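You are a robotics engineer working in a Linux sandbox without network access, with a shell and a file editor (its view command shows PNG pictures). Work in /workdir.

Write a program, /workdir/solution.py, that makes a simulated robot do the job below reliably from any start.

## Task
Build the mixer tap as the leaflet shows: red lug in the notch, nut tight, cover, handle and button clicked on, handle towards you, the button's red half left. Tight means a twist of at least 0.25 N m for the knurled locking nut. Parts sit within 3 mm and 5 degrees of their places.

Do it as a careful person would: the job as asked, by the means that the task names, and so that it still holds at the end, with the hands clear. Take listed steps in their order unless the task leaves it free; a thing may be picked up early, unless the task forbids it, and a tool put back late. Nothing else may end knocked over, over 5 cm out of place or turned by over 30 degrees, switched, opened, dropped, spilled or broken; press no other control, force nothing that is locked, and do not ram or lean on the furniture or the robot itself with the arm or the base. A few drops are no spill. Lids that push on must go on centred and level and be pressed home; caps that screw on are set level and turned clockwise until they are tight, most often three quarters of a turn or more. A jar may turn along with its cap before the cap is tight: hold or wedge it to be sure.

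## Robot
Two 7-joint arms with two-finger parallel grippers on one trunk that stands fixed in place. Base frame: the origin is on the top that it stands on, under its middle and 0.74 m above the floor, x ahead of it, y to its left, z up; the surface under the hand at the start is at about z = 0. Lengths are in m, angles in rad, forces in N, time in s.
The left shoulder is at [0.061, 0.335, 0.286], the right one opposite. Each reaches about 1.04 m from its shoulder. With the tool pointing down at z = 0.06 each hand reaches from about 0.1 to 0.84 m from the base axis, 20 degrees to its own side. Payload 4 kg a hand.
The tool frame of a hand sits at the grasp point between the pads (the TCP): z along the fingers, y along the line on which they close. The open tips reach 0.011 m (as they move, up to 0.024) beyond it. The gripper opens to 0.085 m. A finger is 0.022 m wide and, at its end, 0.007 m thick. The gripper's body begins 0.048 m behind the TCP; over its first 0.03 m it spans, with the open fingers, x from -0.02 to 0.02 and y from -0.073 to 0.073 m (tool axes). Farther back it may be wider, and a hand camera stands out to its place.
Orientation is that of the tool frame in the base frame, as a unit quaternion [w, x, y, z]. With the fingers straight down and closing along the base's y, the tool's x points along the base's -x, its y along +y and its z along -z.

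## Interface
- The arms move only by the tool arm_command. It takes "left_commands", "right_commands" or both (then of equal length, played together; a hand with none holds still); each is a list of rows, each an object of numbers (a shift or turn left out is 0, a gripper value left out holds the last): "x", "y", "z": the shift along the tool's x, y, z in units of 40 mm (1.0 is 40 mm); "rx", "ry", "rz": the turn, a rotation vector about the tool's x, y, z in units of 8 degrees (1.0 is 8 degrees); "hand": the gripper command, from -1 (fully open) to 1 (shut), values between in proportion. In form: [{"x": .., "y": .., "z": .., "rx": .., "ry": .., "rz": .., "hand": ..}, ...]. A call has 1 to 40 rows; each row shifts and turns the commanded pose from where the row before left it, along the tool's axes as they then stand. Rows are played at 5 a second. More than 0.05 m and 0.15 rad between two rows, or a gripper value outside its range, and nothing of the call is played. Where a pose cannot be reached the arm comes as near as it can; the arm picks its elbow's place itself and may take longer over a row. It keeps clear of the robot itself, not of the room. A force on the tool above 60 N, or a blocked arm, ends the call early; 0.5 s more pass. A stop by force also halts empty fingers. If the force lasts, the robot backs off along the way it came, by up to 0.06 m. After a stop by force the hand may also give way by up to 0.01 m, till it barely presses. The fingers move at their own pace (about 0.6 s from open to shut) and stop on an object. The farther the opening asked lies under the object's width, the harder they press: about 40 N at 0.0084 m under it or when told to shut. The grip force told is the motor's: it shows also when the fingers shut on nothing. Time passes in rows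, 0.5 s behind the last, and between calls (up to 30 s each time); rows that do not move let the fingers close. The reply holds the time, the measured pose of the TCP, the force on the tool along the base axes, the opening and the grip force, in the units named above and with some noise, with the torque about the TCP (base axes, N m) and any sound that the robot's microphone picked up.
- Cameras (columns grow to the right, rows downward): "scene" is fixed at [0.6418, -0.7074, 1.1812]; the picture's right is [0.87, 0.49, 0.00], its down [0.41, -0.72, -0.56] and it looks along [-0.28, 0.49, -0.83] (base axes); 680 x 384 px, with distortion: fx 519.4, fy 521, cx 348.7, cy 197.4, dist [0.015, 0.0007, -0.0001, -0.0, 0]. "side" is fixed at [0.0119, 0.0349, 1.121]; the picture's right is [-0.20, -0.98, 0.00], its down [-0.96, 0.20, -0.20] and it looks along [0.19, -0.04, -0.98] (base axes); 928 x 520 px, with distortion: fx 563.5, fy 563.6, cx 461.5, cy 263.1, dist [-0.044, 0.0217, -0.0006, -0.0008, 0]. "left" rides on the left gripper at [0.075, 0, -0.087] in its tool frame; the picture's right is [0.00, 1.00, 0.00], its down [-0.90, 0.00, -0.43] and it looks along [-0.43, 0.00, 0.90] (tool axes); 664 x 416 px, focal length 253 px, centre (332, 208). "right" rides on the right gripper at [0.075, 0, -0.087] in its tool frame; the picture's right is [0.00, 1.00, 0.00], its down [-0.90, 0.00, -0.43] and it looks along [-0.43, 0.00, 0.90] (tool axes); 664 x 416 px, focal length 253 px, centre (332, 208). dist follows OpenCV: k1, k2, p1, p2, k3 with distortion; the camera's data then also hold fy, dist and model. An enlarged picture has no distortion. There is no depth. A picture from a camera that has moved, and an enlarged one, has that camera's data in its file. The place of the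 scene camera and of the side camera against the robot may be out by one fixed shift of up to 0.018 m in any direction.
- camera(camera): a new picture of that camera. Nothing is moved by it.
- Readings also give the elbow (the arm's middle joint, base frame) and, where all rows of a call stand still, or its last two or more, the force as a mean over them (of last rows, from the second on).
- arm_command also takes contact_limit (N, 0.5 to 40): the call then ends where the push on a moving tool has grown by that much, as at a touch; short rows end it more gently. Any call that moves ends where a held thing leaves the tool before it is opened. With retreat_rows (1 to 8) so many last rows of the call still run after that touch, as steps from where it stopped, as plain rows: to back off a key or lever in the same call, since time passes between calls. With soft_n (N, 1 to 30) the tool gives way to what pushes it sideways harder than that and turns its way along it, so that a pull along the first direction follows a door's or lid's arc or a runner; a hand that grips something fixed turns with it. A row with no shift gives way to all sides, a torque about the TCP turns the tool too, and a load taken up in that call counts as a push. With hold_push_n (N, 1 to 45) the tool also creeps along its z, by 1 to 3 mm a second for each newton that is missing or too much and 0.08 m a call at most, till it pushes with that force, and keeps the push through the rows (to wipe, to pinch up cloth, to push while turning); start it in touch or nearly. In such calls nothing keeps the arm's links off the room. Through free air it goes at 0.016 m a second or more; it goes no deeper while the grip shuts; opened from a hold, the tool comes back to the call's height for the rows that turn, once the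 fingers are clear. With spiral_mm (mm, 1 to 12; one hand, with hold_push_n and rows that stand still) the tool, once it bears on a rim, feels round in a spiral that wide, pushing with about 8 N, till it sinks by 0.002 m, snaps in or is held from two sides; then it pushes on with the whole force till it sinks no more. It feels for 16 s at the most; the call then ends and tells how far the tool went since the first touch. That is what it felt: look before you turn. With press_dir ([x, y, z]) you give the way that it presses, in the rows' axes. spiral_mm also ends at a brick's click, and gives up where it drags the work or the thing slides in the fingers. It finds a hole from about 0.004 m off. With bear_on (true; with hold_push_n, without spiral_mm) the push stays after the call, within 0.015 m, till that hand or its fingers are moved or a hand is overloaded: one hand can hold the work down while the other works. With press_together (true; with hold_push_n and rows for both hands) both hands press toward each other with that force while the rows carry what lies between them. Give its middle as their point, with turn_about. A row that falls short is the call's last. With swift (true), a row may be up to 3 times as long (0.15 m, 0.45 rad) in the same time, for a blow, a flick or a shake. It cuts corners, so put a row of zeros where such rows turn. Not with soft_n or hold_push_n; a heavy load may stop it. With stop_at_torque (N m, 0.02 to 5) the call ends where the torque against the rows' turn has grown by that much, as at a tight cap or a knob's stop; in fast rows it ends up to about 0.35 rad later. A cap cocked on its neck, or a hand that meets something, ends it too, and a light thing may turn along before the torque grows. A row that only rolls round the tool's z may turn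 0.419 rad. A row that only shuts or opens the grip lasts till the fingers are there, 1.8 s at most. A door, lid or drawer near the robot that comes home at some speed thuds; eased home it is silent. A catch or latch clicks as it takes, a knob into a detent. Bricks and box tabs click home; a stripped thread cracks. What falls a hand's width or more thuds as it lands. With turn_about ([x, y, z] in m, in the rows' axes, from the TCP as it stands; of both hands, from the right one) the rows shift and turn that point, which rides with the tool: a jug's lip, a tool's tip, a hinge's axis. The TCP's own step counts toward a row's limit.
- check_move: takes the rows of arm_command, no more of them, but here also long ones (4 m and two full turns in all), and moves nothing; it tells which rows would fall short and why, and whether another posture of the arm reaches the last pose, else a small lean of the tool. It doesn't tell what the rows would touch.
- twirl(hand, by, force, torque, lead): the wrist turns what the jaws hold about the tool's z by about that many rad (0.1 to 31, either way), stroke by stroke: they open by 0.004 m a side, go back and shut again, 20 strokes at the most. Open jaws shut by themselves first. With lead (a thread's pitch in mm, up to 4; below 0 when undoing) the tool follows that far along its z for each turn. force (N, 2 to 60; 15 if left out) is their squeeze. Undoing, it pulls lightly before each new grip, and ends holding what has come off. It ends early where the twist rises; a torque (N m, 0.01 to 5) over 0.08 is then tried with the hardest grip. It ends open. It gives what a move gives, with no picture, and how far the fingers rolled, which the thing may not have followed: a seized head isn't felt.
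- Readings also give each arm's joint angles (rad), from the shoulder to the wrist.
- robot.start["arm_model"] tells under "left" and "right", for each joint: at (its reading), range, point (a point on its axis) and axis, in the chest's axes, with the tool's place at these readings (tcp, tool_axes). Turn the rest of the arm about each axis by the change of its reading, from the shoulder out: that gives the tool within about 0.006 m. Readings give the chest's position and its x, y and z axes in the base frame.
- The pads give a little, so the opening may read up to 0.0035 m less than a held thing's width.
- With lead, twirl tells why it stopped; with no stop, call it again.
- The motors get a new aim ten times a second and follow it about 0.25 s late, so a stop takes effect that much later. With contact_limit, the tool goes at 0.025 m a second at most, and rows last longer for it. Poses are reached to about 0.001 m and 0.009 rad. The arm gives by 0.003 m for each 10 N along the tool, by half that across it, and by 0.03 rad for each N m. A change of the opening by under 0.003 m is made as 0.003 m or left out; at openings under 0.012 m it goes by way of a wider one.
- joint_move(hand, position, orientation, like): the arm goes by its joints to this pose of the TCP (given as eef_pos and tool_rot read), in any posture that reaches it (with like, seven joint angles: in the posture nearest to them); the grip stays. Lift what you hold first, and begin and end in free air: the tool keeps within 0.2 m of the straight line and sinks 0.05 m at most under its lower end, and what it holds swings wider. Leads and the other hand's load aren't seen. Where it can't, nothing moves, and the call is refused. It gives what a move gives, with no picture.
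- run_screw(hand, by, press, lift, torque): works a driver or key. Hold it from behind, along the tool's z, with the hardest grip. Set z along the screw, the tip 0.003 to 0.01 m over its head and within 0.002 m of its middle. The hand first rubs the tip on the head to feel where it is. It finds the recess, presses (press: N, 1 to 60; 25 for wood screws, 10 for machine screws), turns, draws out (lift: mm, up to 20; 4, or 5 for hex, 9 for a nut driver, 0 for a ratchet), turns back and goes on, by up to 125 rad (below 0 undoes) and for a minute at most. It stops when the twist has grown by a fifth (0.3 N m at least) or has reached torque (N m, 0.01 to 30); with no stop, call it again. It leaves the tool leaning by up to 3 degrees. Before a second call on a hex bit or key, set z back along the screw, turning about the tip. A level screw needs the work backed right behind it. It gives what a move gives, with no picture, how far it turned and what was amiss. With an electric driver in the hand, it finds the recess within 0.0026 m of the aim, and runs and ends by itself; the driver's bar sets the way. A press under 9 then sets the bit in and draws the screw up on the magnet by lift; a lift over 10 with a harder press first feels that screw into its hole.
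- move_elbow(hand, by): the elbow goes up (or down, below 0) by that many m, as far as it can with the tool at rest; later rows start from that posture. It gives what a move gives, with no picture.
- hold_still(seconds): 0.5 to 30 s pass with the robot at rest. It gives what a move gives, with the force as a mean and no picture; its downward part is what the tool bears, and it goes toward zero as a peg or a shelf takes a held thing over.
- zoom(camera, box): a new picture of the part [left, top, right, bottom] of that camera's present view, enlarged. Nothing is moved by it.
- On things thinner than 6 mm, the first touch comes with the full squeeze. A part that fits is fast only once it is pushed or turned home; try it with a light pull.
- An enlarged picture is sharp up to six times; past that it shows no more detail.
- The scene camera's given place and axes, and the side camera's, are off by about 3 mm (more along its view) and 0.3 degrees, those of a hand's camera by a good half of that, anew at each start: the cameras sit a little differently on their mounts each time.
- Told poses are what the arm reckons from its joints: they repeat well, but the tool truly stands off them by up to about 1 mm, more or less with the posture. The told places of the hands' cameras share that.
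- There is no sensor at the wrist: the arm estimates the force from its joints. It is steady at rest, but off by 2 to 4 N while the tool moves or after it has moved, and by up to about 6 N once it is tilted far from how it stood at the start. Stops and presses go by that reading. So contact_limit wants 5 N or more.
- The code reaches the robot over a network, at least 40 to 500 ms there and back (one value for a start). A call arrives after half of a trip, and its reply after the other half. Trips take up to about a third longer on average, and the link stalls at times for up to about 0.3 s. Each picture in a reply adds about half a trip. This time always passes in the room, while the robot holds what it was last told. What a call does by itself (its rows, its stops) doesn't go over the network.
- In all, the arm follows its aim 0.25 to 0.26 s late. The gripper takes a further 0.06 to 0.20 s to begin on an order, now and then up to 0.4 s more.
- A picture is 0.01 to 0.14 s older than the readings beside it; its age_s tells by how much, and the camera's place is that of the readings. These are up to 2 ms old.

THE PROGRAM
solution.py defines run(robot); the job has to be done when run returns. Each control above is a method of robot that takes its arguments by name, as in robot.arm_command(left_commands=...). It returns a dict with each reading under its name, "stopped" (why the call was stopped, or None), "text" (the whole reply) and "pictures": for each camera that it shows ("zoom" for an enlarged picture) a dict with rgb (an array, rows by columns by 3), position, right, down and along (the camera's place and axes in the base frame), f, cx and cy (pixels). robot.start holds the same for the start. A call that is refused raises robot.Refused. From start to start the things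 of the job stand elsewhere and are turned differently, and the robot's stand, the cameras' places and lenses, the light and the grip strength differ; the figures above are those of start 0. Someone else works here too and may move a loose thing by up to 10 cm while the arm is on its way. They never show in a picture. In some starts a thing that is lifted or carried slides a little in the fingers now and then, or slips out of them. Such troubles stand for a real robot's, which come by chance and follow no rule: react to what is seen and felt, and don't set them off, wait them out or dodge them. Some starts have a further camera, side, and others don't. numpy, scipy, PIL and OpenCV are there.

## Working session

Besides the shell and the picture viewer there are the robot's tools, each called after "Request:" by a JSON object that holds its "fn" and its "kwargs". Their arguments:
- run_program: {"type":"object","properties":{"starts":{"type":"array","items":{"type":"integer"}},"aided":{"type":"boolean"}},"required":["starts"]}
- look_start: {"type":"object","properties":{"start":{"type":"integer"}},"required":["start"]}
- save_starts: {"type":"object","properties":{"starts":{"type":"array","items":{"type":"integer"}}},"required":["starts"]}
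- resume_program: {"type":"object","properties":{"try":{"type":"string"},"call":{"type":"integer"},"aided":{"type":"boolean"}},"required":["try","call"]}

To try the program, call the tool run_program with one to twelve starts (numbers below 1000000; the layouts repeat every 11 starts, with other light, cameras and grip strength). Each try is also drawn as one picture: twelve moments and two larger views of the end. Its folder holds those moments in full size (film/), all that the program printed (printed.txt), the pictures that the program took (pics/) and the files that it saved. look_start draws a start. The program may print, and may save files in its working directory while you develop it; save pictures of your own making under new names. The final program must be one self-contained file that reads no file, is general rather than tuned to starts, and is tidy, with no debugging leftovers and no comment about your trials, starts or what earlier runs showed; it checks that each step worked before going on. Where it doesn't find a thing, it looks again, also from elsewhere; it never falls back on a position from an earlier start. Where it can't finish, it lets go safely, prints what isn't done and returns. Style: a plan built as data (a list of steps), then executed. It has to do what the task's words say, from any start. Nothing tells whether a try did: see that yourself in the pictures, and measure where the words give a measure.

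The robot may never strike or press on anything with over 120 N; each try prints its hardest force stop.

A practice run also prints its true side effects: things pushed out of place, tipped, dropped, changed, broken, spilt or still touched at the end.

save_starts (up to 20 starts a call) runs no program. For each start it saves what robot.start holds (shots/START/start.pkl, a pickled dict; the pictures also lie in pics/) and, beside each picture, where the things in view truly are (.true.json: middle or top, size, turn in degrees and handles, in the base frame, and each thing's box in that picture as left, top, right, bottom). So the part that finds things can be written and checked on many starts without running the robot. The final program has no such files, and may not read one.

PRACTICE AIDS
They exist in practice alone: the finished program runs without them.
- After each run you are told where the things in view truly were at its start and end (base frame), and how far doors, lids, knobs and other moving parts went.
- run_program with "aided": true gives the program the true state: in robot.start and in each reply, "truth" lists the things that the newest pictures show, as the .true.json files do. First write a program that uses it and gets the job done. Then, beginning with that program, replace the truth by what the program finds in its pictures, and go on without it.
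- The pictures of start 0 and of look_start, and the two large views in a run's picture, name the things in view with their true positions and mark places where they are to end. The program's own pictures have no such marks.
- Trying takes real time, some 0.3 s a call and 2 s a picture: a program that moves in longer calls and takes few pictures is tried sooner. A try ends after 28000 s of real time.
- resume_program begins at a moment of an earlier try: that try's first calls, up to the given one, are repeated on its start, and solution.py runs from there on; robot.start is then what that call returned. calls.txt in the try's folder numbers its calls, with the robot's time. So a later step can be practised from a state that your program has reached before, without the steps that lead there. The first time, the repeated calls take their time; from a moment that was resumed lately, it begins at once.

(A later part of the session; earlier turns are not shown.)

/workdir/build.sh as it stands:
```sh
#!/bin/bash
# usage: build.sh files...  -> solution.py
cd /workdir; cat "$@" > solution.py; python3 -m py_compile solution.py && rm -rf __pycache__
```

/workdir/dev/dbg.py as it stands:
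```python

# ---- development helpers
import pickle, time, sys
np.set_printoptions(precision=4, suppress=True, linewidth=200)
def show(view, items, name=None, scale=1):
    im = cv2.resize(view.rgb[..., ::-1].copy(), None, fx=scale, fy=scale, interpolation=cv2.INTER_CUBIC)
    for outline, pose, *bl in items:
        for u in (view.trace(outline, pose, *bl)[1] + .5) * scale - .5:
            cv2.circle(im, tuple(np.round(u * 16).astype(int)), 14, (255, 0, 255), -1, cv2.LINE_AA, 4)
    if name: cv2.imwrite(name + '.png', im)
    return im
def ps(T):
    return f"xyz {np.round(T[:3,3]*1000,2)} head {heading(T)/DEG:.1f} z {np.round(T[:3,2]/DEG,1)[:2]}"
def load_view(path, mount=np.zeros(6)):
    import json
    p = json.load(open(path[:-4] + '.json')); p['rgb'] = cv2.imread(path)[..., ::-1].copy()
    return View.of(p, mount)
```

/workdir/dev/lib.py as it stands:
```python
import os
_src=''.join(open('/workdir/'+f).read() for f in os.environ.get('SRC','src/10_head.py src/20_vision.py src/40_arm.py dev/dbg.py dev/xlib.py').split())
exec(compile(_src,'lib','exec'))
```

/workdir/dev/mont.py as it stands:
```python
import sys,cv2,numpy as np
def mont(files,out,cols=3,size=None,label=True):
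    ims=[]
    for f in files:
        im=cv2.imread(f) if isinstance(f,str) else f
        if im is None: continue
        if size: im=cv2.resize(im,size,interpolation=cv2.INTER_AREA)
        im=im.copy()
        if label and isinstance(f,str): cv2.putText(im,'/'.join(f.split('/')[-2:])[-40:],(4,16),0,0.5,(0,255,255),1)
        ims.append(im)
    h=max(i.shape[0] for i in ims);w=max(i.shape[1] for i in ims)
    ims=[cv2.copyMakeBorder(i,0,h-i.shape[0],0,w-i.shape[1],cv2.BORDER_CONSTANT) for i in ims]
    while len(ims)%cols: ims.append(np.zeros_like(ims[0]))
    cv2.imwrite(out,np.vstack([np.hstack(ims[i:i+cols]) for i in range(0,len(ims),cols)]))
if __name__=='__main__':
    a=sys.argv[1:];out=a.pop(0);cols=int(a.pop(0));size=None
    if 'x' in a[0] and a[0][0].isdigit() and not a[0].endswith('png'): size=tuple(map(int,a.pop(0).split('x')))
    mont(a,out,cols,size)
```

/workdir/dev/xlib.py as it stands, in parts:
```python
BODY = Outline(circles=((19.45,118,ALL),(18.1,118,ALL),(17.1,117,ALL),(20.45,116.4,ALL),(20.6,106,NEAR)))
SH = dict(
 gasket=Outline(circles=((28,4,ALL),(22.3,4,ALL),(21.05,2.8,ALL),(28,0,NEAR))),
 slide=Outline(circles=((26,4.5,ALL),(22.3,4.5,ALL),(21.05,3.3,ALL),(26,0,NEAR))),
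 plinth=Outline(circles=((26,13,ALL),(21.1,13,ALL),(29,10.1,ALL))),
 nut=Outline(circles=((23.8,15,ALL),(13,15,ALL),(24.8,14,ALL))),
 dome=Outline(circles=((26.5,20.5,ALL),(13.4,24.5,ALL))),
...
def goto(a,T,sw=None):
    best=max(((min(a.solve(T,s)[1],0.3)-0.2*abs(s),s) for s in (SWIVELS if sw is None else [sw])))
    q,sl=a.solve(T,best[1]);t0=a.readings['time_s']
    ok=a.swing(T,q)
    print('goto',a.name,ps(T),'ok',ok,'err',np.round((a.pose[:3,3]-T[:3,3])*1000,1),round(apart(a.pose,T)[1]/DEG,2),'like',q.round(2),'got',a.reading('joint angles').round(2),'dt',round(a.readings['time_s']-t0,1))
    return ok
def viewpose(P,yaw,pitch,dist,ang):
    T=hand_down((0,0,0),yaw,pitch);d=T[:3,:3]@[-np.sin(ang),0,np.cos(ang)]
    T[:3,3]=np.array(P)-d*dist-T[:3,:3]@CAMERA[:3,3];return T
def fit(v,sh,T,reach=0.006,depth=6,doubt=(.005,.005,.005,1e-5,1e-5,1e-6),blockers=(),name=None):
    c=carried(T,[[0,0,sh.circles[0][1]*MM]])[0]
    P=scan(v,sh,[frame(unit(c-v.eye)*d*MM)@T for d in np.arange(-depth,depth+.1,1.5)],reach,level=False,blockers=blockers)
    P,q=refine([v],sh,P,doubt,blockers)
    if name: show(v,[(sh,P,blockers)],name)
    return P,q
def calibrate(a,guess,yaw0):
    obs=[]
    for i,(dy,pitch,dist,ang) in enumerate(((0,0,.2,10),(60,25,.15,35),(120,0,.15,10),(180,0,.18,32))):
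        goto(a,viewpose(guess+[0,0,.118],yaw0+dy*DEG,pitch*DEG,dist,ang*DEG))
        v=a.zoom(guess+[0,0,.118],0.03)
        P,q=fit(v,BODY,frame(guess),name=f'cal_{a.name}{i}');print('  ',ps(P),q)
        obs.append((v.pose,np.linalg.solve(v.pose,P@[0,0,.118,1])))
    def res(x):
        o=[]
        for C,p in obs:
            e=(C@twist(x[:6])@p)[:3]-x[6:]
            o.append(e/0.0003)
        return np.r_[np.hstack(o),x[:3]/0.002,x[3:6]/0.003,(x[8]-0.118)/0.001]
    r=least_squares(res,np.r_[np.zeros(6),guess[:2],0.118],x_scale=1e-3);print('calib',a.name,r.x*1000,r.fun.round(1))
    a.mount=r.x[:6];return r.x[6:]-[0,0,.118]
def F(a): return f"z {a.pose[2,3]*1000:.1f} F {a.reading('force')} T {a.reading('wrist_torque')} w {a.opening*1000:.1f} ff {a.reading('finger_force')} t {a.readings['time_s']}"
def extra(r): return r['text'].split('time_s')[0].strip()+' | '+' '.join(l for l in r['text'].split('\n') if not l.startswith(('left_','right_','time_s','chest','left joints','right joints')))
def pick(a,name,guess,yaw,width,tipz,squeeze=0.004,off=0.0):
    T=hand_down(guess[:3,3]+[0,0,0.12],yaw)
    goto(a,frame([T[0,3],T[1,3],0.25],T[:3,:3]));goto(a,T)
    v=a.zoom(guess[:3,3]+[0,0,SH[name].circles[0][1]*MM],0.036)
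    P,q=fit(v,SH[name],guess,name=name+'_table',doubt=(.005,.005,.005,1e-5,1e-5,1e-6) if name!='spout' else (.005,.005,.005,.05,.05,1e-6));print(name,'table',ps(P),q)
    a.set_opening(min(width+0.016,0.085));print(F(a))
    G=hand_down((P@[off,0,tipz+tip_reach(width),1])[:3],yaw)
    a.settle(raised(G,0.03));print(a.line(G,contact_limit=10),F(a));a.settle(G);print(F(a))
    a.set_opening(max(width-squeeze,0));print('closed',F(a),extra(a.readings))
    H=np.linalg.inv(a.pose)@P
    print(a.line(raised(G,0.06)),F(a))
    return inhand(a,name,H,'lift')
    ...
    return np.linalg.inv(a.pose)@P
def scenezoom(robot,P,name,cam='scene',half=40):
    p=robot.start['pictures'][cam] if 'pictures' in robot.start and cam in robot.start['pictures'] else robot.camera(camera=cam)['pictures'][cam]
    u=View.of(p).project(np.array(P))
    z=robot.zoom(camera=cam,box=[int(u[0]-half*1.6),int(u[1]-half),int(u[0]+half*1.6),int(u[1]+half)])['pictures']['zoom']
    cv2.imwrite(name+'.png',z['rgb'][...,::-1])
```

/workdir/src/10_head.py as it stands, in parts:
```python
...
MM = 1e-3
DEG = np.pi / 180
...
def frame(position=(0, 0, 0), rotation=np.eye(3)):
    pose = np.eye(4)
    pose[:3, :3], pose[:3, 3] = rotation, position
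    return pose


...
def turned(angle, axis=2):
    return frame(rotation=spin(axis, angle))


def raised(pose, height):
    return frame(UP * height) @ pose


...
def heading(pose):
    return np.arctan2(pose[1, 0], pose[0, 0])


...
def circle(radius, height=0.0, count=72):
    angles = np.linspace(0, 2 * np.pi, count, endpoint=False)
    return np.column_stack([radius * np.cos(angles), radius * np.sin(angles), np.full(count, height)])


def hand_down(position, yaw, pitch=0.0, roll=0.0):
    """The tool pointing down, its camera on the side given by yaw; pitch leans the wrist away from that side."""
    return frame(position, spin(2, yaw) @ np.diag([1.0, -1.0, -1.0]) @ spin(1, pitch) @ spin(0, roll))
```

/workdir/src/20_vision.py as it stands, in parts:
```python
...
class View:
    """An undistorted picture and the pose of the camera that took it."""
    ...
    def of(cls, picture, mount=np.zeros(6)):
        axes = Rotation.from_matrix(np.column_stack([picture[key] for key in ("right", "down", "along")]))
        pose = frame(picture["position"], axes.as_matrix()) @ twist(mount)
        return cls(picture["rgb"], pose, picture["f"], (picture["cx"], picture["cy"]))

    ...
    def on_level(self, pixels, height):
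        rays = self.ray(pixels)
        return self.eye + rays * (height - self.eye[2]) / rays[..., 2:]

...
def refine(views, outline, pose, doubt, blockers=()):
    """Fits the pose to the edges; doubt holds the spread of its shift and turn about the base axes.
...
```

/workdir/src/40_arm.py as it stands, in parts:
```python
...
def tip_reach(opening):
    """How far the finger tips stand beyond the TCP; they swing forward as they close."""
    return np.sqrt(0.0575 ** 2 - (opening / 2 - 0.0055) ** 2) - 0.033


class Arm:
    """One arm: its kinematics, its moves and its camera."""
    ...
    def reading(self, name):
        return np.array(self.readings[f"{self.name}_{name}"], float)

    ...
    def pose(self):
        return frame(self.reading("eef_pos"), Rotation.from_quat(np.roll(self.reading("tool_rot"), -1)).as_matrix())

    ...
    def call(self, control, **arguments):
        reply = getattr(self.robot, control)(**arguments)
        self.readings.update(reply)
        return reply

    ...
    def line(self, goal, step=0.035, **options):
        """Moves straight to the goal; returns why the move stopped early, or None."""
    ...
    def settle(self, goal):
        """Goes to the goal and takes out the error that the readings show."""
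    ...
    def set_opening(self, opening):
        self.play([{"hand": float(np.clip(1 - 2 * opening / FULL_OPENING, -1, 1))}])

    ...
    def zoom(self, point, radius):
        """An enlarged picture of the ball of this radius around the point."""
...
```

View /workdir/my/m.png

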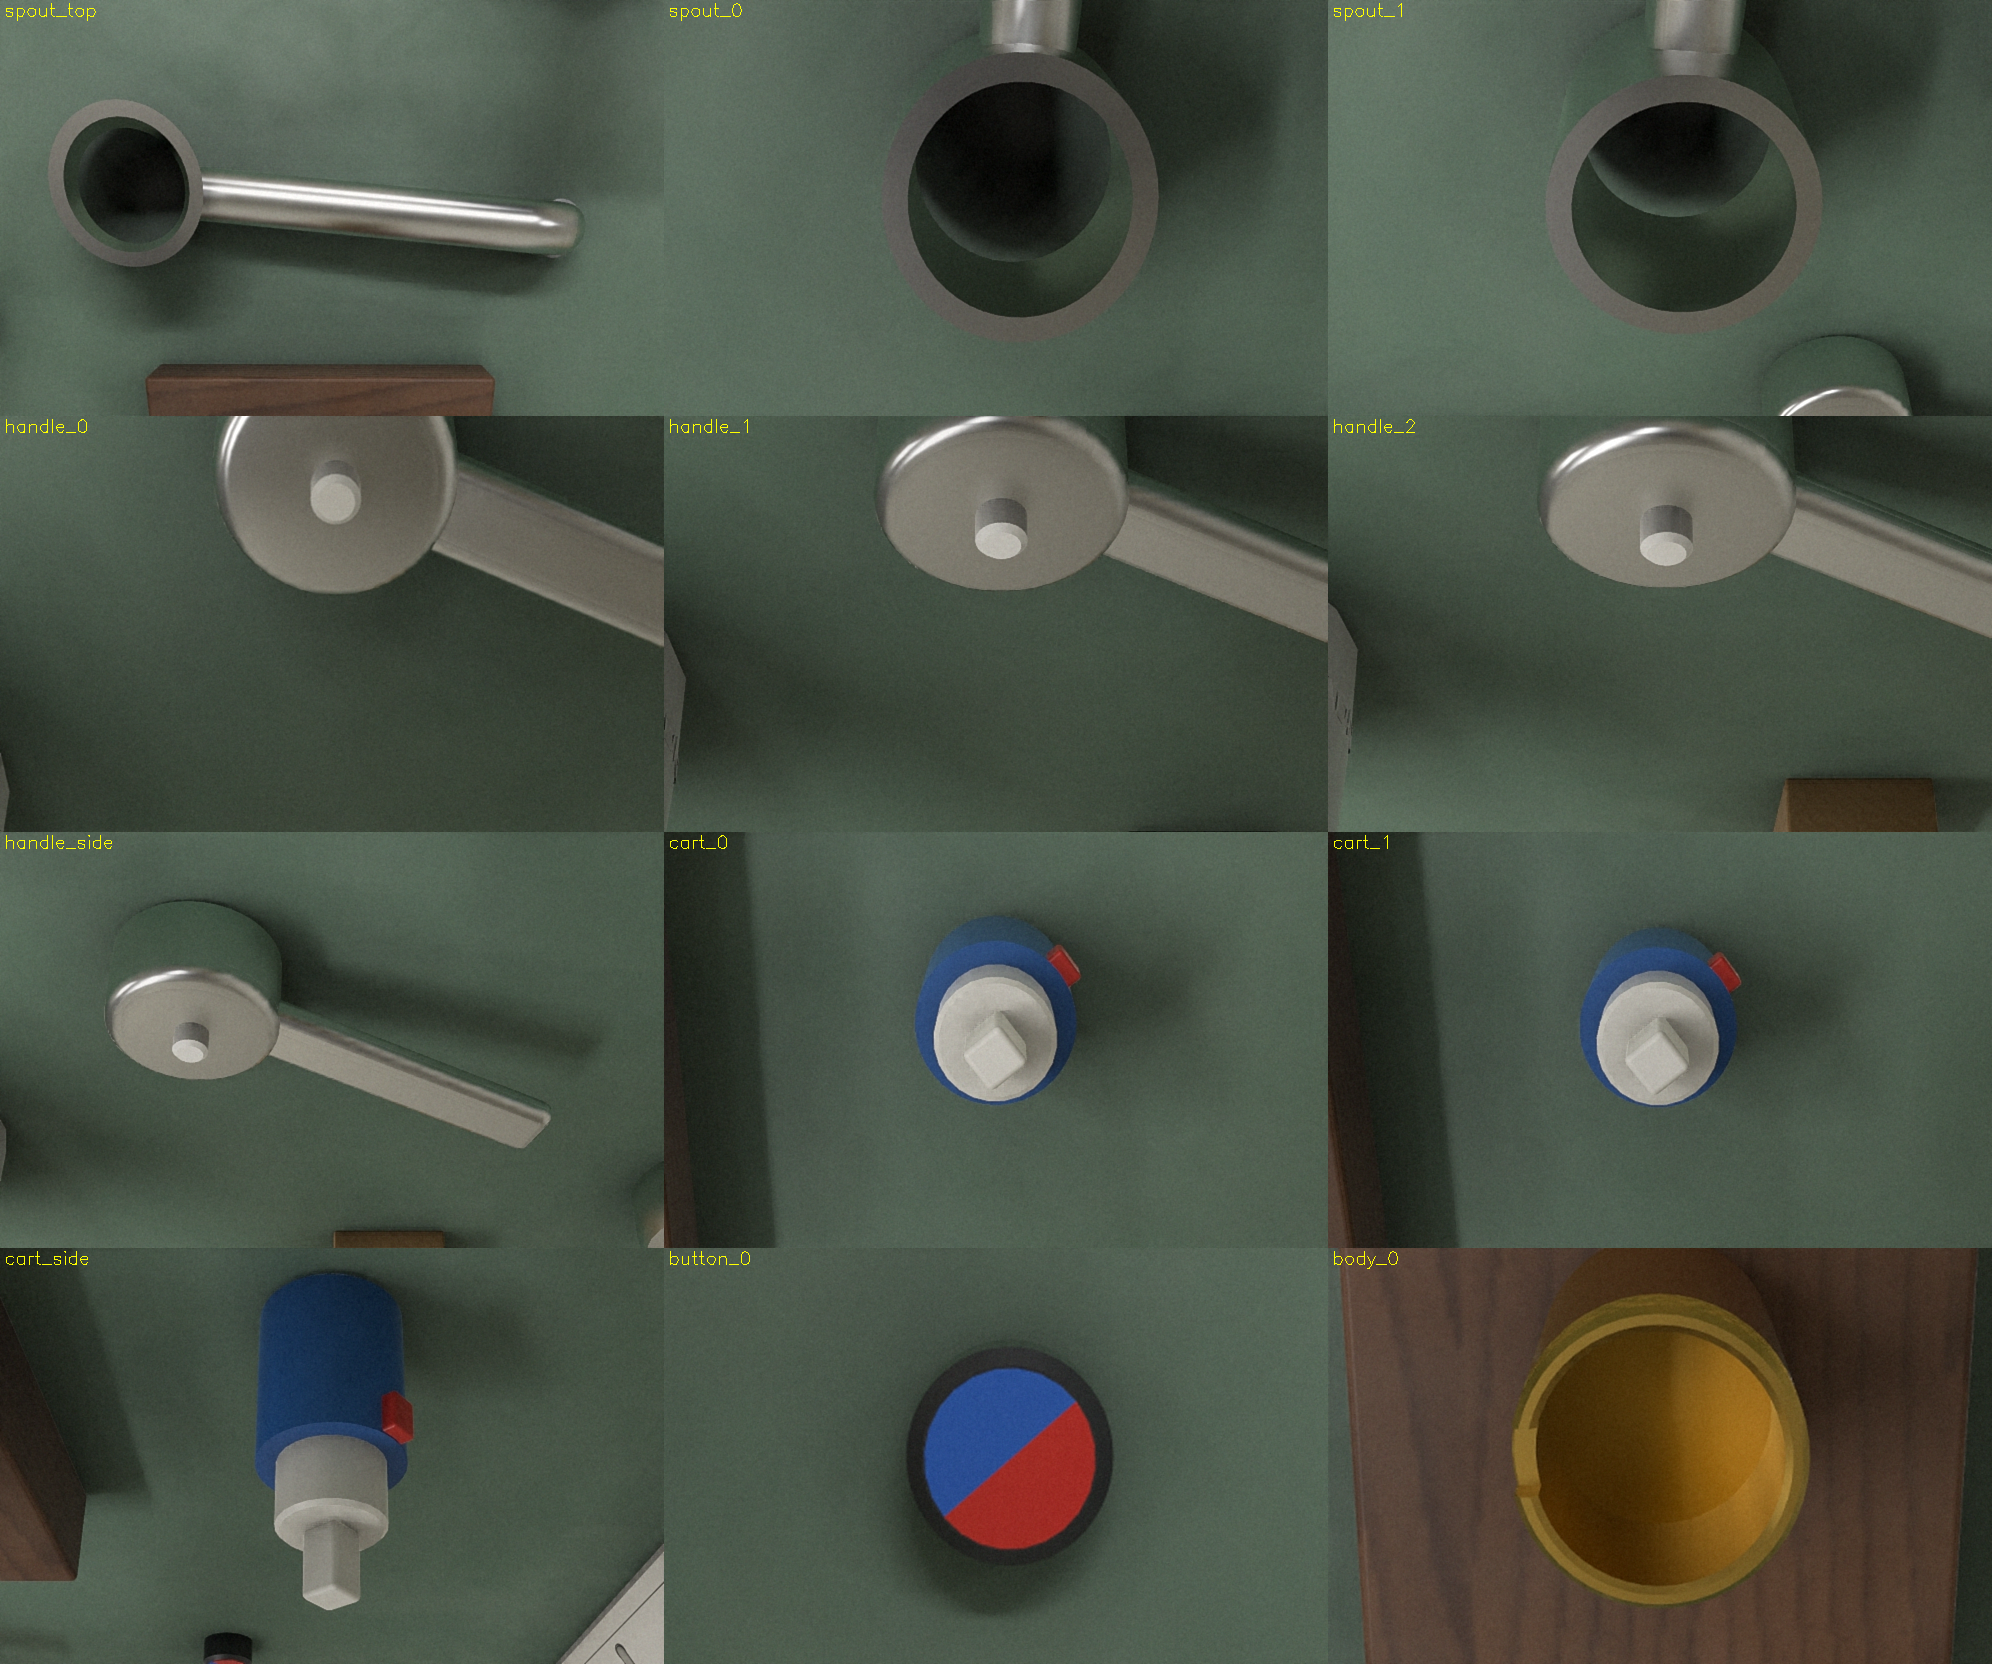

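```bash
cd /workdir; python3 - <<'EOF'
import sys;sys.path.insert(0,'dev')
from lib import *
A=pickle.load(open('runs/005_start0/views.pkl','rb'));B=pickle.load(open('runs/006_start0/views.pkl','rb'));A.update(B)
m=np.load('my/cal0.npy')
V=lambda k:View.of(A[k],m)
def hd(a,b): d=b-a;return np.degrees(np.arctan2(d[1],d[0])).round(1),np.linalg.norm(d[:2]).round(4)
v=V('cart_0');P,q=fit(v,SH['cart'],frame([.3845,-.095,0]));print(ps(P),q);print('lug',hd(P[:3,3],v.on_level([400,133],.040)))
v=V('button_0');P,q=fit(v,SH['button'],frame([.3423,-.2938,0]));print(ps(P),q);print('split',hd(v.on_level([945-664,1518-1248],.0113),v.on_level([1077-664,1402-1248],.0113)),'red',hd(P[:3,3],v.on_level([1040-664,1495-1248],.0113)))
v=V('body_0');P,q=fit(v,BODY,frame([.2555,-.1,0]));print(ps(P),q);print('notch',hd(P[:3,3],v.on_level([1527-1328,1430-1248],.118)),hd(P[:3,3],v.on_level([1527-1328,1497-1248],.118)))
print('block edges',hd(v.on_level([12,0],.03),v.on_level([37,415],.03)),hd(v.on_level([649,0],.03),v.on_level([624,415],.03)))
v=V('handle_side');P,q=fit(v,SH['handle'],frame([.172,-.253,0]));print(ps(P),q)
for z in (.02,.024,.027,.03,.035): print(z,'lever',hd(P[:3,3],v.on_level([536,1130-832],z)),hd(v.on_level([270,1055-832],z),v.on_level([520,1148-832],z)))
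v=V('spout_top');P,q=fit(v,SH['spout'],frame([.129,-.167,0])@turned(85*DEG)@turned(12*DEG,1),doubt=(.005,.005,.005,.05,.05,1e-6),reach=.015);print(ps(P),q)
for k in ('spout_0','spout_1'):
    Q,q=fit(V(k),SH['spout'],P,doubt=(.005,.005,.005,.05,.05,1e-6));print(ps(Q),q)
Q,q=refine([V('spout_0'),V('spout_1'),v],SH['spout'],P,(.005,.005,.005,.05,.05,1e-6));print(ps(Q),q)
EOF
```

```text
xyz [384.46 -94.63   1.48] head 0.0 z [ 0. -0.] 0.8191081451202072
lug (np.float64(39.8), np.float64(0.0181))
xyz [ 342.07 -293.59    0.8 ] head 0.0 z [-0. -0.] 0.8807126178545349
split (np.float64(129.8), np.float64(0.0165)) red (np.float64(41.7), np.float64(0.0045))
xyz [ 255.35 -100.52    1.46] head 0.0 z [0. 0.] 0.6734493496549326
notch (np.float64(166.9), np.float64(0.0183)) (np.float64(-164.8), np.float64(0.0187))
block edges (np.float64(-90.2), np.float64(0.0737)) (np.float64(-89.7), np.float64(0.0737))
xyz [ 173.86 -256.51    0.09] head -0.0 z [0. 0.] 0.6886444984225326
0.02 lever (np.float64(-30.7), np.float64(0.0998)) (np.float64(-31.8), np.float64(0.0788))
0.024 lever (np.float64(-28.1), np.float64(0.0954)) (np.float64(-31.8), np.float64(0.0766))
0.027 lever (np.float64(-25.9), np.float64(0.0924)) (np.float64(-31.8), np.float64(0.075))
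0.03 lever (np.float64(-23.6), np.float64(0.0894)) (np.float64(-31.8), np.float64(0.0734))
0.035 lever (np.float64(-19.3), np.float64(0.0849)) (np.float64(-31.8), np.float64(0.0706))
xyz [ 127.15 -176.33    5.93] head 85.2 z [ 1.7 11. ] 0.8738704865557405
xyz [ 127.72 -176.6     6.18] head 85.1 z [ 1.5 11.8] 0.7445799899910694
xyz [ 127.96 -176.66    6.18] head 85.0 z [ 1.2 12. ] 0.7986296046969796
xyz [ 127.94 -177.29    5.86] head 85.0 z [ 1.2 12.4] 0.6807567395573964
```

```bash
cd /workdir; python3 - <<'EOF'
s=open('dev/xlib.py').read()
s=s.replace("P,q=fit(v,BODY,frame(guess),name=f'cal_{a.name}{i}')","P,q=fit(v,BODY,frame(guess),reach=0.01,name=f'cal_{a.name}{i}')")
s=s.replace("v=a.zoom(guess+[0,0,.118],0.03)","v=a.zoom(guess+[0,0,.118],0.034)")
s=s.replace("'got',a.reading('joint angles').round(2),","").replace("'like',q.round(2),","")
s=s[:s.index('def pick(')]+'''
def top(name): return [0,0,SH[name].circles[0][1]*MM,1]
def pick(a,name,guess,yaw,width,tipz,squeeze=0.012,doubt=(.005,.005,.001,1e-5,1e-5,1e-6)):
    T=hand_down((guess@top(name))[:3]+[0,0,0.11],yaw)
    goto(a,frame([T[0,3],T[1,3],0.27],T[:3,:3]));a.set_opening(min(width+0.018,0.085));a.line(T)
    v=a.zoom((guess@top(name))[:3],0.04)
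    P,q=fit(v,SH[name],guess,name=name+'_table',doubt=doubt,depth=0);print(name,'table',ps(P),q)
    G=P@hand_down([0,0,tipz+tip_reach(width)],yaw-heading(P))
    a.line(G@frame([0,0,-0.035]));print(a.line(G,contact_limit=10),F(a))
    a.set_opening(max(width-squeeze,0));print('closed',F(a))
    H=np.linalg.inv(a.pose)@P
    print(a.line(raised(G,0.04),step=0.01),F(a))
    H=inhand(a,name,H,'lift')
    a.line(frame([G[0,3],G[1,3],0.27],G[:3,:3]),step=0.025);print(F(a))
    return H
def inhand(a,name,H,tag):
    T=a.pose@H
    v=a.zoom((T@top(name))[:3],0.04 if name not in('button','cart','handle') else 0.028)
    P,q=fit(v,SH[name],T,depth=4,doubt=(.003,.003,.003,.03,.03,1e-6),name=f'{name}_{tag}')
    print(name,'in hand',tag,'expected',ps(T),'seen',ps(P),round(q,2))
    SAVED[f'{name}_{tag}']=(v.rgb,v.pose,v.f,v.centre,a.pose,a.opening)
    return np.linalg.inv(a.pose)@P if q>0.5 and name!='gasket' else H
SAVED={}
def keep(v,key): SAVED[key]=(v.rgb,v.pose,v.f,v.centre,None,None);show(v,[],key);pickle.dump(SAVED,open('views.pkl','wb'))
'''+s[s.index('def scenezoom'):]
open('dev/xlib.py','w').write(s)
EOF
cat > dev/x3.py <<'EOF'
FROM,TO=0,5
def run(robot):
    rd=dict(robot.start)
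    if FROM: robot.start['arm_model']=pickle.load(open('/workdir/shots/0/start.pkl','rb'))['arm_model']
    L=Arm(robot,'left',rd);R=Arm(robot,'right',rd)
    park=lambda a:goto(a,hand_down([0.3,0.45 if a is L else -0.45,0.35],180*DEG))
    g=np.array([0.255,-0.1,0]);ax={}
    if FROM==0:
        ax['right']=calibrate(R,g,180*DEG);R.line(raised(R.aim,0.1));park(R)
        goto(L,hand_down([0.25,-0.05,0.3],180*DEG))
        ax['left']=calibrate(L,g,0*DEG);L.line(raised(L.aim,0.1))
        pickle.dump((ax,L.mount,R.mount),open('/workdir/my/state.pkl','wb'))
    else: ax,L.mount,R.mount=pickle.load(open('/workdir/my/state.pkl','rb'))
    def bring(a,name,H,z,yaw=None,hd=180):
        A=frame(ax[a.name])
        Hh=np.linalg.inv(H)
        turn=turned(hd*DEG if yaw is None else yaw*DEG-heading(Hh))
        tool=lambda z:A@frame([0,0,z])@turn@Hh
        goto(a,frame([*tool(z)[:2,3],max(0.27,tool(z+.03)[2,3])],tool(z)[:3,:3]));a.line(tool(z+0.015),step=0.02);a.settle(tool(z+0.012))
        Hh=np.linalg.inv(inhand(a,name,H,'hover'));a.settle(tool(z+0.004));print(F(a))
        return tool,Hh
    def down(a,tool,Hh,z,step=0.002,lim=8,**k):
        s=a.line(tool(z),step=step,contact_limit=lim,**k);print('down to',z,'part',ps(a.pose@np.linalg.inv(Hh)),F(a),extra(rd))
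    def leave(a,name,w,seat,h):
        scenezoom(robot,g+[0,0,.1],name+'_scene',half=34)
        a.set_opening(w+0.014);print(F(a),extra(rd))
        a.line(frame([*a.aim[:2,3],max(0.2,a.aim[2,3]+.05)],a.aim[:3,:3]));print(extra(rd))
        v=a.zoom(g+[0,0,seat+h],0.04);keep(v,name+'_after')
        bl=[np.vstack([circle(0.0205,seat+h),circle(0.0205,0.118)])+g] if seat<0.103 else []
        P,q=fit(v,SH[name],frame(ax[a.name]+[0,0,seat])@turned(np.pi),blockers=bl,name=name+'_done',doubt=(.002,.002,.005,.05,.05,1e-6));print('done',ps(P),q)
        a.line(frame([*a.aim[:2,3],0.28],a.aim[:3,:3]))
    def gasket():
        H=pick(L,'gasket',frame([0.3,0.277,0.014]),77*DEG,0.056,-0.009,0.006)
        tool,Hh=bring(L,'gasket',H,0.118,90);down(L,tool,Hh,0.1165);keep(L.zoom(g+[0,0,.118],.04),'gasket_on')
        L.set_opening(0.062);keep(L.zoom(g+[0,0,.118],.04),'gasket_free');leave(L,'gasket',0.056,0.03,0.004)
    def plinth():
        H=pick(L,'plinth',frame([0.454,0.182,0]),180*DEG,0.058,0.001)
        tool,Hh=bring(L,'plinth',H,0.118,90);down(L,tool,Hh,0.104);down(L,tool,Hh,0.063,0.005);leave(L,'plinth',0.058,0.034,0.013)
    def slide1():
        H=pick(L,'slide',frame([0.281,0.193,0.014]),77*DEG,0.052,-0.009)
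        tool,Hh=bring(L,'slide',H,0.118,90);down(L,tool,Hh,0.104);down(L,tool,Hh,0.073,0.005);leave(L,'slide',0.052,0.047,0.0045);park(L)
    def spout():
        P=frame([.1279,-.1773,0.0055])@turned(85*DEG)@turned(12.2*DEG,1)
        H=pick(R,'spout',P,265*DEG,0.052,0.022,0.03,doubt=(.005,.005,.002,.02,.02,1e-6))
        tool,Hh=bring(R,'spout',H,0.118);down(R,tool,Hh,0.104);down(R,tool,Hh,0.045,0.004,15);leave(R,'spout',0.052,0.0515,0.05)
        for i,(yaw,pitch,dist,ang) in enumerate(((90,0,.2,10),(270,0,.2,10),(270,-25,.22,35),(90,0,.22,45))):
            c=g+[-0.07,0,0.08];goto(R,viewpose(c,yaw*DEG,pitch*DEG,dist,ang*DEG));keep(R.zoom(c,0.08),f'spout_m{i}')
        park(R)
    def slide2():
        H=pick(L,'slide',frame([0.262,0.109,0.014]),77*DEG,0.052,-0.009)
        tool,Hh=bring(L,'slide',H,0.118,90);down(L,tool,Hh,0.104);leave(L,'slide',0.052,0.1015,0.0045);park(L)
    def cart():
        H=pick(R,'cart',frame([.3845,-.0947,0])@turned(39.8*DEG),39.8*DEG,0.024,0.0425)
        tool,Hh=bring(R,'cart',H,0.118);down(R,tool,Hh,0.104);down(R,tool,Hh,0.09,0.004);down(R,tool,Hh,0.07,0.001,15);leave(R,'cart',0.024,0.078,0.055);park(R)
    def nut():
        H=pick(L,'nut',frame([0.179,0.2205,0]),180*DEG,0.0496,0.003)
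        tool,Hh=bring(L,'nut',H,0.150,90);down(L,tool,Hh,0.1,0.002)
        for i in range(4):
            r=L.call('twirl',hand='left',by=20,force=15,torque=0.4,lead=1.5);print(F(L),extra(r));L.aim=L.pose
            if 'tight' in r['text'] or r['stopped']: break
        leave(L,'nut',0.05,0.106,0.015);park(L)
    def dome():
        H=pick(R,'dome',frame([.3344,-.3706,0]),180*DEG,0.0576,0.004)
        tool,Hh=bring(R,'dome',H,0.150,180);down(R,tool,Hh,0.12,0.003);down(R,tool,Hh,0.1,0.001,8);down(R,tool,Hh,0.1,0.001,30);leave(R,'dome',0.058,0.106,0.0245)
    def handle():
        for i,yaw in enumerate((148,238,328)):
            c=np.array([.2,-.27,.025]);goto(R,viewpose(c,yaw*DEG,0,.17,25*DEG));keep(R.zoom(c,0.06),f'handle_m{i}')
        H=pick(R,'handle',frame([.172,-.253,0])@turned(-31.8*DEG),148.2*DEG,0.04,0.005)
        tool,Hh=bring(R,'handle',H,0.150);down(R,tool,Hh,0.125,0.001,8);down(R,tool,Hh,0.125,0.001,30);leave(R,'handle',0.04,0.134,0.034)
    def button():
        H=pick(R,'button',frame([.3423,-.2938,0])@turned(39.8*DEG),129.8*DEG,0.02,0.0015)
        tool,Hh=bring(R,'button',H,0.169,hd=90);down(R,tool,Hh,0.155,0.001,8);down(R,tool,Hh,0.155,0.001,25);leave(R,'button',0.02,0.161,0.0113);park(R)
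    for i,f in enumerate((gasket,plinth,slide1,spout,slide2,cart,nut,dome,handle,button)):
        if FROM<=i<TO: print('=====',i,f.__name__,rd['time_s']);f()
    pickle.dump(SAVED,open('views.pkl','wb'))
EOF
./build.sh src/10_head.py src/20_vision.py src/40_arm.py dev/dbg.py dev/xlib.py dev/x3.py
```

```text
(no output)
```

Request:
{"fn": "run_program", "kwargs": {"starts": [0], "aided": true}}

```text
start 0: the program ran to its end; ended at 362 s after 166 calls; force stops 0; side effects: none; picture: runs/009_start0/film.png
truly, at the start (base frame, m): base gasket middle [0.3, 0.277, 0.016], turned -103.0 degrees; plinth ring middle [0.454, 0.182, 0.007], turned -124.0 degrees; slide ring middle [0.281, 0.193, 0.016], turned -103.0 degrees; swivel spout middle [0.135, -0.094, 0.025], turned 175.0 degrees; slide ring middle [0.262, 0.109, 0.016], turned -103.0 degrees; valve cartridge middle [0.385, -0.094, 0.036], turned 128.0 degrees; knurled locking nut middle [0.179, 0.221, 0.008], turned -7.0 degrees; dome cover middle [0.334, -0.371, 0.012], turned 140.0 degrees; tap handle middle [0.205, -0.274, 0.017], turned 72.0 degrees; hot and cold button middle [0.342, -0.294, 0.006], turned -140.0 degrees; tap carton middle [0.63, 0.37, 0.035], turned -86.0 degrees; mixer tap leaflet middle [0.596, -0.152, 0.133], turned -97.0 degrees; ring rest middle [0.281, 0.193, 0.007], turned -103.0 degrees
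truly, at the end (base frame, m): base gasket middle [0.299, 0.277, 0.016], turned -103.0 degrees; plinth ring middle [0.256, -0.1, 0.037], turned 152.0 degrees; slide ring middle [0.255, -0.1, 0.046], turned -90.0 degrees; swivel spout middle [0.177, -0.101, 0.082], turned -89.0 degrees; slide ring middle [0.255, -0.1, 0.101], turned -90.0 degrees; valve cartridge middle [0.385, -0.094, 0.036], turned 128.0 degrees; knurled locking nut middle [0.179, 0.221, 0.008], turned -7.0 degrees; dome cover middle [0.334, -0.371, 0.012], turned 140.0 degrees; tap handle middle [0.205, -0.274, 0.017], turned 72.0 degrees; hot and cold button middle [0.342, -0.294, 0.006], turned -140.0 degrees; prop block middle [0.225, -0.423, 0.017], turned -90.0 degrees; ring rest middle [0.281, 0.193, 0.007], turned -103.0 degrees
255.84 -100.42  130.29] head 179.9 z [-0.3  0.1] seen xyz [ 256.36 -100.85  129.46] head 179.9 z [-0.1  0.1] 0.8
z 165.2 F [ 0.4 -0.4 -1.9] T [ 0.15 -0.06  0.05] w 50.4 ff 39.1 t 272.0
down to 0.104 part xyz [ 255.16 -100.85  103.96] head 179.9 z [-0.1  0.1] z 147.2 F [ 0.6 -0.9 -1.4] T [0.21 0.05 0.16] w 50.4 ff 39.1 t 274.5  | 
down to 0.045 part xyz [ 255.58 -100.16   47.46] head 179.9 z [0. 0.] z 90.7 F [ 0.5 -0.9  3.8] T [ 0.12  0.24 -0.02] w 50.4 ff 40.1 t 278.2  | 
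z 90.9 F [ 1.  -0.7 -0.2] T [ 0.15  0.23 -0.04] w 65.9 ff 0.0 t 280.3  | 
 | 
done xyz [ 256.36 -100.71   49.33] head -180.0 z [-2.4  0.2] 0.7279516599154225
goto right xyz [ 185.   -140.27  189.96] head 90.0 z [0. 0.] ok True err [ 0.  -0.1 -0.3] 0.27 dt 5.1
goto right xyz [185.   -59.73 189.96] head -90.0 z [0. 0.] ok True err [-0.3 -0.4 -0.2] 0.11 dt 10.7
goto right xyz [ 185.   -185.78  142.85] head -90.0 z [ 0.  24.2] ok False err [ -0.3 125.7  47. ] 24.92 dt 0.0
goto right xyz [185.   -19.44 148.56] head 90.0 z [0. 0.] ok True err [-0.4 -0.1  0.1] 0.3 dt 10.8
goto right xyz [ 300. -450.  350.] head 180.0 z [0. 0.] ok True err [-0.2 -0.1  0.5] 0.2 dt 10.0
===== 4 slide2 320.2
goto left xyz [262. 109. 270.] head 77.0 z [0. 0.] ok True err [-0.1 -0.1 -0.5] 0.16 dt 4.0
slide table xyz [261.43 107.88  14.28] head 0.0 z [-0.  0.] 0.8766799838698013
None z 26.3 F [ 0.4 -0.8 -0.1] T [ 0.07 -0.01  0.1 ] w 70.0 ff 0.0 t 330.7
closed z 25.9 F [ 0.2 -0.7  0. ] T [ 0.09 -0.03  0.11] w 50.0 ff 36.2 t 332.0
None z 65.7 F [ 0.1 -1.7 -1.6] T [ 0.22 -0.03  0.05] w 50.0 ff 35.8 t 333.5
slide in hand lift expected xyz [261.63 107.48  54.08] head 0.0 z [-0.  0.] seen xyz [260.95 107.56  54.38] head 0.0 z [ 0.4 -0.3] 0.78
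z 271.0 F [ 0.2 -2.  -1.7] T [ 0.24 -0.03  0.21] w 50.0 ff 36.0 t 336.5
goto left xyz [ 254.99 -100.45  270.  ] head 90.0 z [ 0.3 -0.2] ok True err [-0.2  0.3 -0.3] 0.24 dt 2.4
slide in hand hover expected xyz [ 254.4  -100.94  130.28] head 12.8 z [ 0.4 -0.2] seen xyz [ 254.19 -101.05  130.42] head 12.8 z [ 0.5 -0.2] 0.76
z 133.6 F [-1.9 -1.5 -0.6] T [ 0.14 -0.31  0.11] w 50.0 ff 35.4 t 348.9
down to 0.104 part xyz [ 254.71 -101.5   107.41] head 12.8 z [-0.1  0.1] z 118.6 F [-2.  -0.4  4.7] T [ 0.2  -0.1   0.18] w 50.0 ff 35.6 t 351.4  | 
z 118.6 F [-2.  -1.6 -0.7] T [ 0.19 -0.3   0.18] w 65.9 ff 0.1 t 353.3  | 
 | 
done xyz [ 254.47 -100.76   98.85] head -180.0 z [-2.3 -0.3] 0.8936825394140652
goto left xyz [300. 450. 350.] head 180.0 z [0. 0.] ok True err [-0.3  0.5  0.4] 0.16 dt 5.0
```

```bash
cd /workdir; R=runs/009_start0; grep -v '^goto' $R/printed.txt | cut -c1-250 | head -75; python3 dev/mont.py my/m.png 3 $R/gasket_lift.png $R/gasket_hover.png $R/plinth_lift.png $R/plinth_done.png $R/slide_done.png $R/spout_table.png $R/spout_lift.png $R/spout_hover.png $R/spout_scene.png $R/spout_m0.png $R/spout_m1.png $R/spout_m3.png
```

```text
   xyz [255.63 -99.62   2.37] head -0.0 z [-0.  0.] 0.6669588297194855
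   xyz [255.15 -98.83   2.33] head -0.0 z [-0. -0.] 0.6972125916212902
   xyz [ 254.71 -100.63    2.22] head -0.0 z [ 0. -0.] 0.704084248168723
   xyz [ 255.25 -101.04    1.97] head 0.0 z [ 0. -0.] 0.7367820232383281
calib right [  -0.8421   -0.9582    1.7974    0.2519    0.2924    0.7162  255.418  -100.2633  118.2274] [ 0.2 -0.3  0.3 -0.2  0.6  1.   0.1 -0.3 -0.2 -0.2  0.1 -1.1 -0.4 -0.5  0.9  0.1  0.1  0.2  0.2]
   xyz [ 252.4  -104.56    0.46] head -0.0 z [0. 0.] 0.8253444014123984
   xyz [ 256.74 -104.78   -0.37] head 0.0 z [0. 0.] 0.7301241271895755
   xyz [ 258.66 -101.54    0.54] head -0.0 z [-0.  0.] 0.7698255466705196
   xyz [256.78 -97.7    0.67] head 0.0 z [-0. -0.] 0.8020417945826643
calib left [  -3.2444   -1.8899   -0.6482    1.246    -1.0496    1.0772  254.6799 -101.2382  118.2401] [-0.2  0.2 -0.2  0.4 -0.1 -0.1 -0.  -0.4  0.1 -0.2  0.3  0.3 -1.6 -0.9 -0.3  0.4 -0.3  0.4  0.2]
===== 0 gasket 87.3
gasket table xyz [299.26 275.44  13.81] head -0.0 z [-0.  0.] 0.8532351834596807
None z 24.2 F [-1.5 -3.4  0.2] T [ 0.49 -0.22  0.16] w 74.3 ff 0.0 t 104.9
closed z 24.4 F [-1.4 -3.2  0.3] T [ 0.45 -0.21  0.15] w 50.4 ff 0.3 t 106.2
None z 64.7 F [-0.6 -1.6 -0.3] T [ 0.32 -0.03  0.1 ] w 50.4 ff 0.1 t 107.7
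gasket in hand lift expected xyz [299.06 275.54  54.11] head -0.0 z [-0.  0.] seen xyz [300.75 277.54  48.96] head -0.0 z [-2.4 -1.4] 0.33
z 270.6 F [-0.2 -0.8 -1.1] T [ 0.14 -0.07  0.14] w 50.4 ff 0.1 t 110.8
gasket in hand hover expected xyz [ 255.37 -101.33  129.81] head 12.9 z [0.2 0.3] seen xyz [253.87 -99.68 125.78] head 12.9 z [-0.1  1.5] 0.17
z 133.4 F [-0.4 -2.2 -0.6] T [ 0.4  -0.07  0.11] w 50.4 ff 0.1 t 125.0
down to 0.1165 part xyz [ 254.38 -101.63  116.71] head 13.1 z [0.2 0.3] z 127.3 F [ 0.8 -2.3  0.4] T [0.4  0.09 0.15] w 50.4 ff 0.0 t 126.4  | 
z 127.2 F [-0.1 -1.5  0.1] T [ 0.27 -0.07  0.12] w 70.4 ff 0.0 t 129.7  | 
 | 
done xyz [ 255.67 -103.47   24.66] head 180.0 z [1.2 0.3] 0.0910386753737246
===== 1 plinth 132.8
plinth table xyz [453.67 180.73  -0.2 ] head 0.0 z [ 0. -0.] 0.9491274558829611
None z 20.1 F [-1.7 -2.6 -1.2] T [ 0.34 -0.23  0.2 ] w 76.4 ff 0.1 t 156.0
closed z 20.2 F [-1.1 -2.5 -1. ] T [ 0.32 -0.19  0.19] w 56.8 ff 37.6 t 157.3
None z 60.6 F [-2.1 -1.  -0.5] T [ 0.16 -0.32  0.07] w 56.8 ff 37.5 t 158.9
plinth in hand lift expected xyz [453.87 180.23  40.2 ] head 0.0 z [ 0. -0.] seen xyz [454.08 179.39  40.05] head 0.0 z [ 0.1 -0.1] 0.86
z 270.8 F [ 0.1 -2.3 -3. ] T [ 0.25 -0.01 -0.01] w 56.8 ff 37.4 t 161.8
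plinth in hand hover expected xyz [ 254.75 -101.43  130.05] head -90.6 z [-0.   0.1] seen xyz [ 255.23 -103.34  130.24] head -90.6 z [-0.  -0.2] 0.84
z 142.8 F [ 0.7 -2.9 -0.3] T [0.41 0.05 0.11] w 56.8 ff 37.8 t 185.4
down to 0.104 part xyz [ 254.47 -100.61  104.13] head -90.4 z [-0.1 -0.3] z 124.5 F [ 1.1 -1.4  0.4] T [0.23 0.21 0.04] w 56.8 ff 37.4 t 188.1  | 
down to 0.063 part xyz [ 254.37 -101.21   64.13] head -90.4 z [-0.1 -0.3] z 84.5 F [-1.3  1.1 -1.9] T [-0.3  -0.18  0.19] w 56.8 ff 37.7 t 191.4  | 
z 83.1 F [-2.1  0.2 -0.6] T [-0.12 -0.29  0.2 ] w 72.8 ff 0.2 t 193.6  | 
 | 
done xyz [ 255.49 -100.89   30.41] head 180.0 z [-0.7 -1.2] 0.9053185623151462
===== 2 slide1 197.1
slide table xyz [280.37 191.76  14.18] head 0.0 z [-0.  0.] 0.8737711762036436
None z 25.7 F [ 0.5 -1.2  0.8] T [ 0.13 -0.07  0.27] w 69.6 ff 0.1 t 207.1
closed z 25.8 F [ 0.5 -1.1  0.8] T [ 0.12 -0.08  0.27] w 50.0 ff 36.6 t 208.5
None z 66.6 F [-1.5 -0.6 -2.2] T [ 0.1  -0.27  0.04] w 50.0 ff 36.6 t 210.0
slide in hand lift expected xyz [280.07 191.86  54.98] head 0.0 z [-0.  0.] seen xyz [279.46 191.95  54.7 ] head 0.0 z [ 0.1 -0.3] 0.74
z 270.8 F [ 0.9 -2.8 -1. ] T [0.37 0.12 0.1 ] w 50.0 ff 36.7 t 213.0
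slide in hand hover expected xyz [ 254.61 -101.56  131.5 ] head 12.8 z [-0.  -0.4] seen xyz [ 254.6  -101.18  131.52] head 12.8 z [ 0.  -0.3] 0.77
z 133.3 F [ 0.  -1.3 -1.4] T [ 0.09 -0.07  0.12] w 50.0 ff 36.3 t 226.2
down to 0.104 part xyz [ 254.64 -101.22  103.82] head 12.8 z [-0.1 -0.1] z 115.7 F [ 0.5 -1.1 -0.9] T [ 0.05 -0.02  0.15] w 50.0 ff 36.4 t 228.8  | 
down to 0.073 part xyz [ 254.64 -101.25   73.72] head 12.8 z [-0.1  0. ] z 85.6 F [-0.8 -3.   0.1] T [ 0.45 -0.18  0.19] w 50.0 ff 37.1 t 230.9  | 
z 85.9 F [-0.7 -3.1  0.1] T [ 0.46 -0.17  0.19] w 65.9 ff 0.1 t 232.4  | 
 | 
done xyz [ 254.84 -101.56   43.12] head 180.0 z [0.7 0.2] 0.8212881706655433
===== 3 spout 240.8
spout table xyz [ 127.95 -177.42    5.31] head 85.0 z [ 1.1 12.5] 0.9493370662709412
None z 47.4 F [-0.1 -0.6 -1.1] T [0.08 0.15 0.16] w 70.0 ff 0.1 t 252.4
closed z 47.6 F [-0.2 -0.5 -0.9] T [0.05 0.12 0.12] w 50.4 ff 39.7 t 253.7
None z 86.8 F [-0.9 -1.  -4.1] T [ 0.02 -0.06  0.04] w 50.4 ff 39.9 t 255.5
spout in hand lift expected xyz [ 127.8  -177.39   44.52] head 85.0 z [ 1.  12.6] seen xyz [ 129.03 -176.69   45.17] head 85.0 z [ 0.9 12.5] 0.77
z 269.8 F [ 0.  -0.7 -3.9] T [ 0.06  0.18 -0.11] w 50.4 ff 39.3 t 258.2
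spout in hand hover expected xyz [ 255.84 -100.42  130.29] head 179.9 z [-0.3  0.1] seen xyz [ 256.36 -100.85  129.46] head 179.9 z [-0.1  0.1] 0.8
z 165.2 F [ 0.4 -0.4 -1.9] T [ 0.15 -0.06  0.05] w 50.4 ff 39.1 t 272.0
down to 0.104 part xyz [ 255.16 -100.85  103.96] head 179.9 z [-0.1  0.1] z 147.2 F [ 0.6 -0.9 -1.4] T [0.21 0.05 0.16] w 50.4 ff 39.1 t 274.5  | 
down to 0.045 part xyz [ 255.58 -100.16   47.46] head 179.9 z [0. 0.] z 90.7 F [ 0.5 -0.9  3.8] T [ 0.12  0.24 -0.02] w 50.4 ff 40.1 t 278.2  | 
z 90.9 F [ 1.  -0.7 -0.2] T [ 0.15  0.23 -0.04] w 65.9 ff 0.0 t 280.3  | 
 | 
done xyz [ 256.36 -100.71   49.33] head -180.0 z [-2.4  0.2] 0.7279516599154225
===== 4 slide2 320.2
slide table xyz [261.43 107.88  14.28] head 0.0 z [-0.  0.] 0.8766799838698013
None z 26.3 F [ 0.4 -0.8 -0.1] T [ 0.07 -0.01  0.1 ] w 70.0 ff 0.0 t 330.7
closed z 25.9 F [ 0.2 -0.7  0. ] T [ 0.09 -0.03  0.11] w 50.0 ff 36.2 t 332.0
None z 65.7 F [ 0.1 -1.7 -1.6] T [ 0.22 -0.03  0.05] w 50.0 ff 35.8 t 333.5
slide in hand lift expected xyz [261.63 107.48  54.08] head 0.0 z [-0.  0.] seen xyz [260.95 107.56  54.38] head 0.0 z [ 0.4 -0.3] 0.78
z 271.0 F [ 0.2 -2.  -1.7] T [ 0.24 -0.03  0.21] w 50.0 ff 36.0 t 336.5
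slide in hand hover expected xyz [ 254.4  -100.94  130.28] head 12.8 z [ 0.4 -0.2] seen xyz [ 254.19 -101.05  130.42] head 12.8 z [ 0.5 -0.2] 0.76
z 133.6 F [-1.9 -1.5 -0.6] T [ 0.14 -0.31  0.11] w 50.0 ff 35.4 t 348.9
down to 0.104 part xyz [ 254.71 -101.5   107.41] head 12.8 z [-0.1  0.1] z 118.6 F [-2.  -0.4  4.7] T [ 0.2  -0.1   0.18] w 50.0 ff 35.6 t 351.4  | 
```

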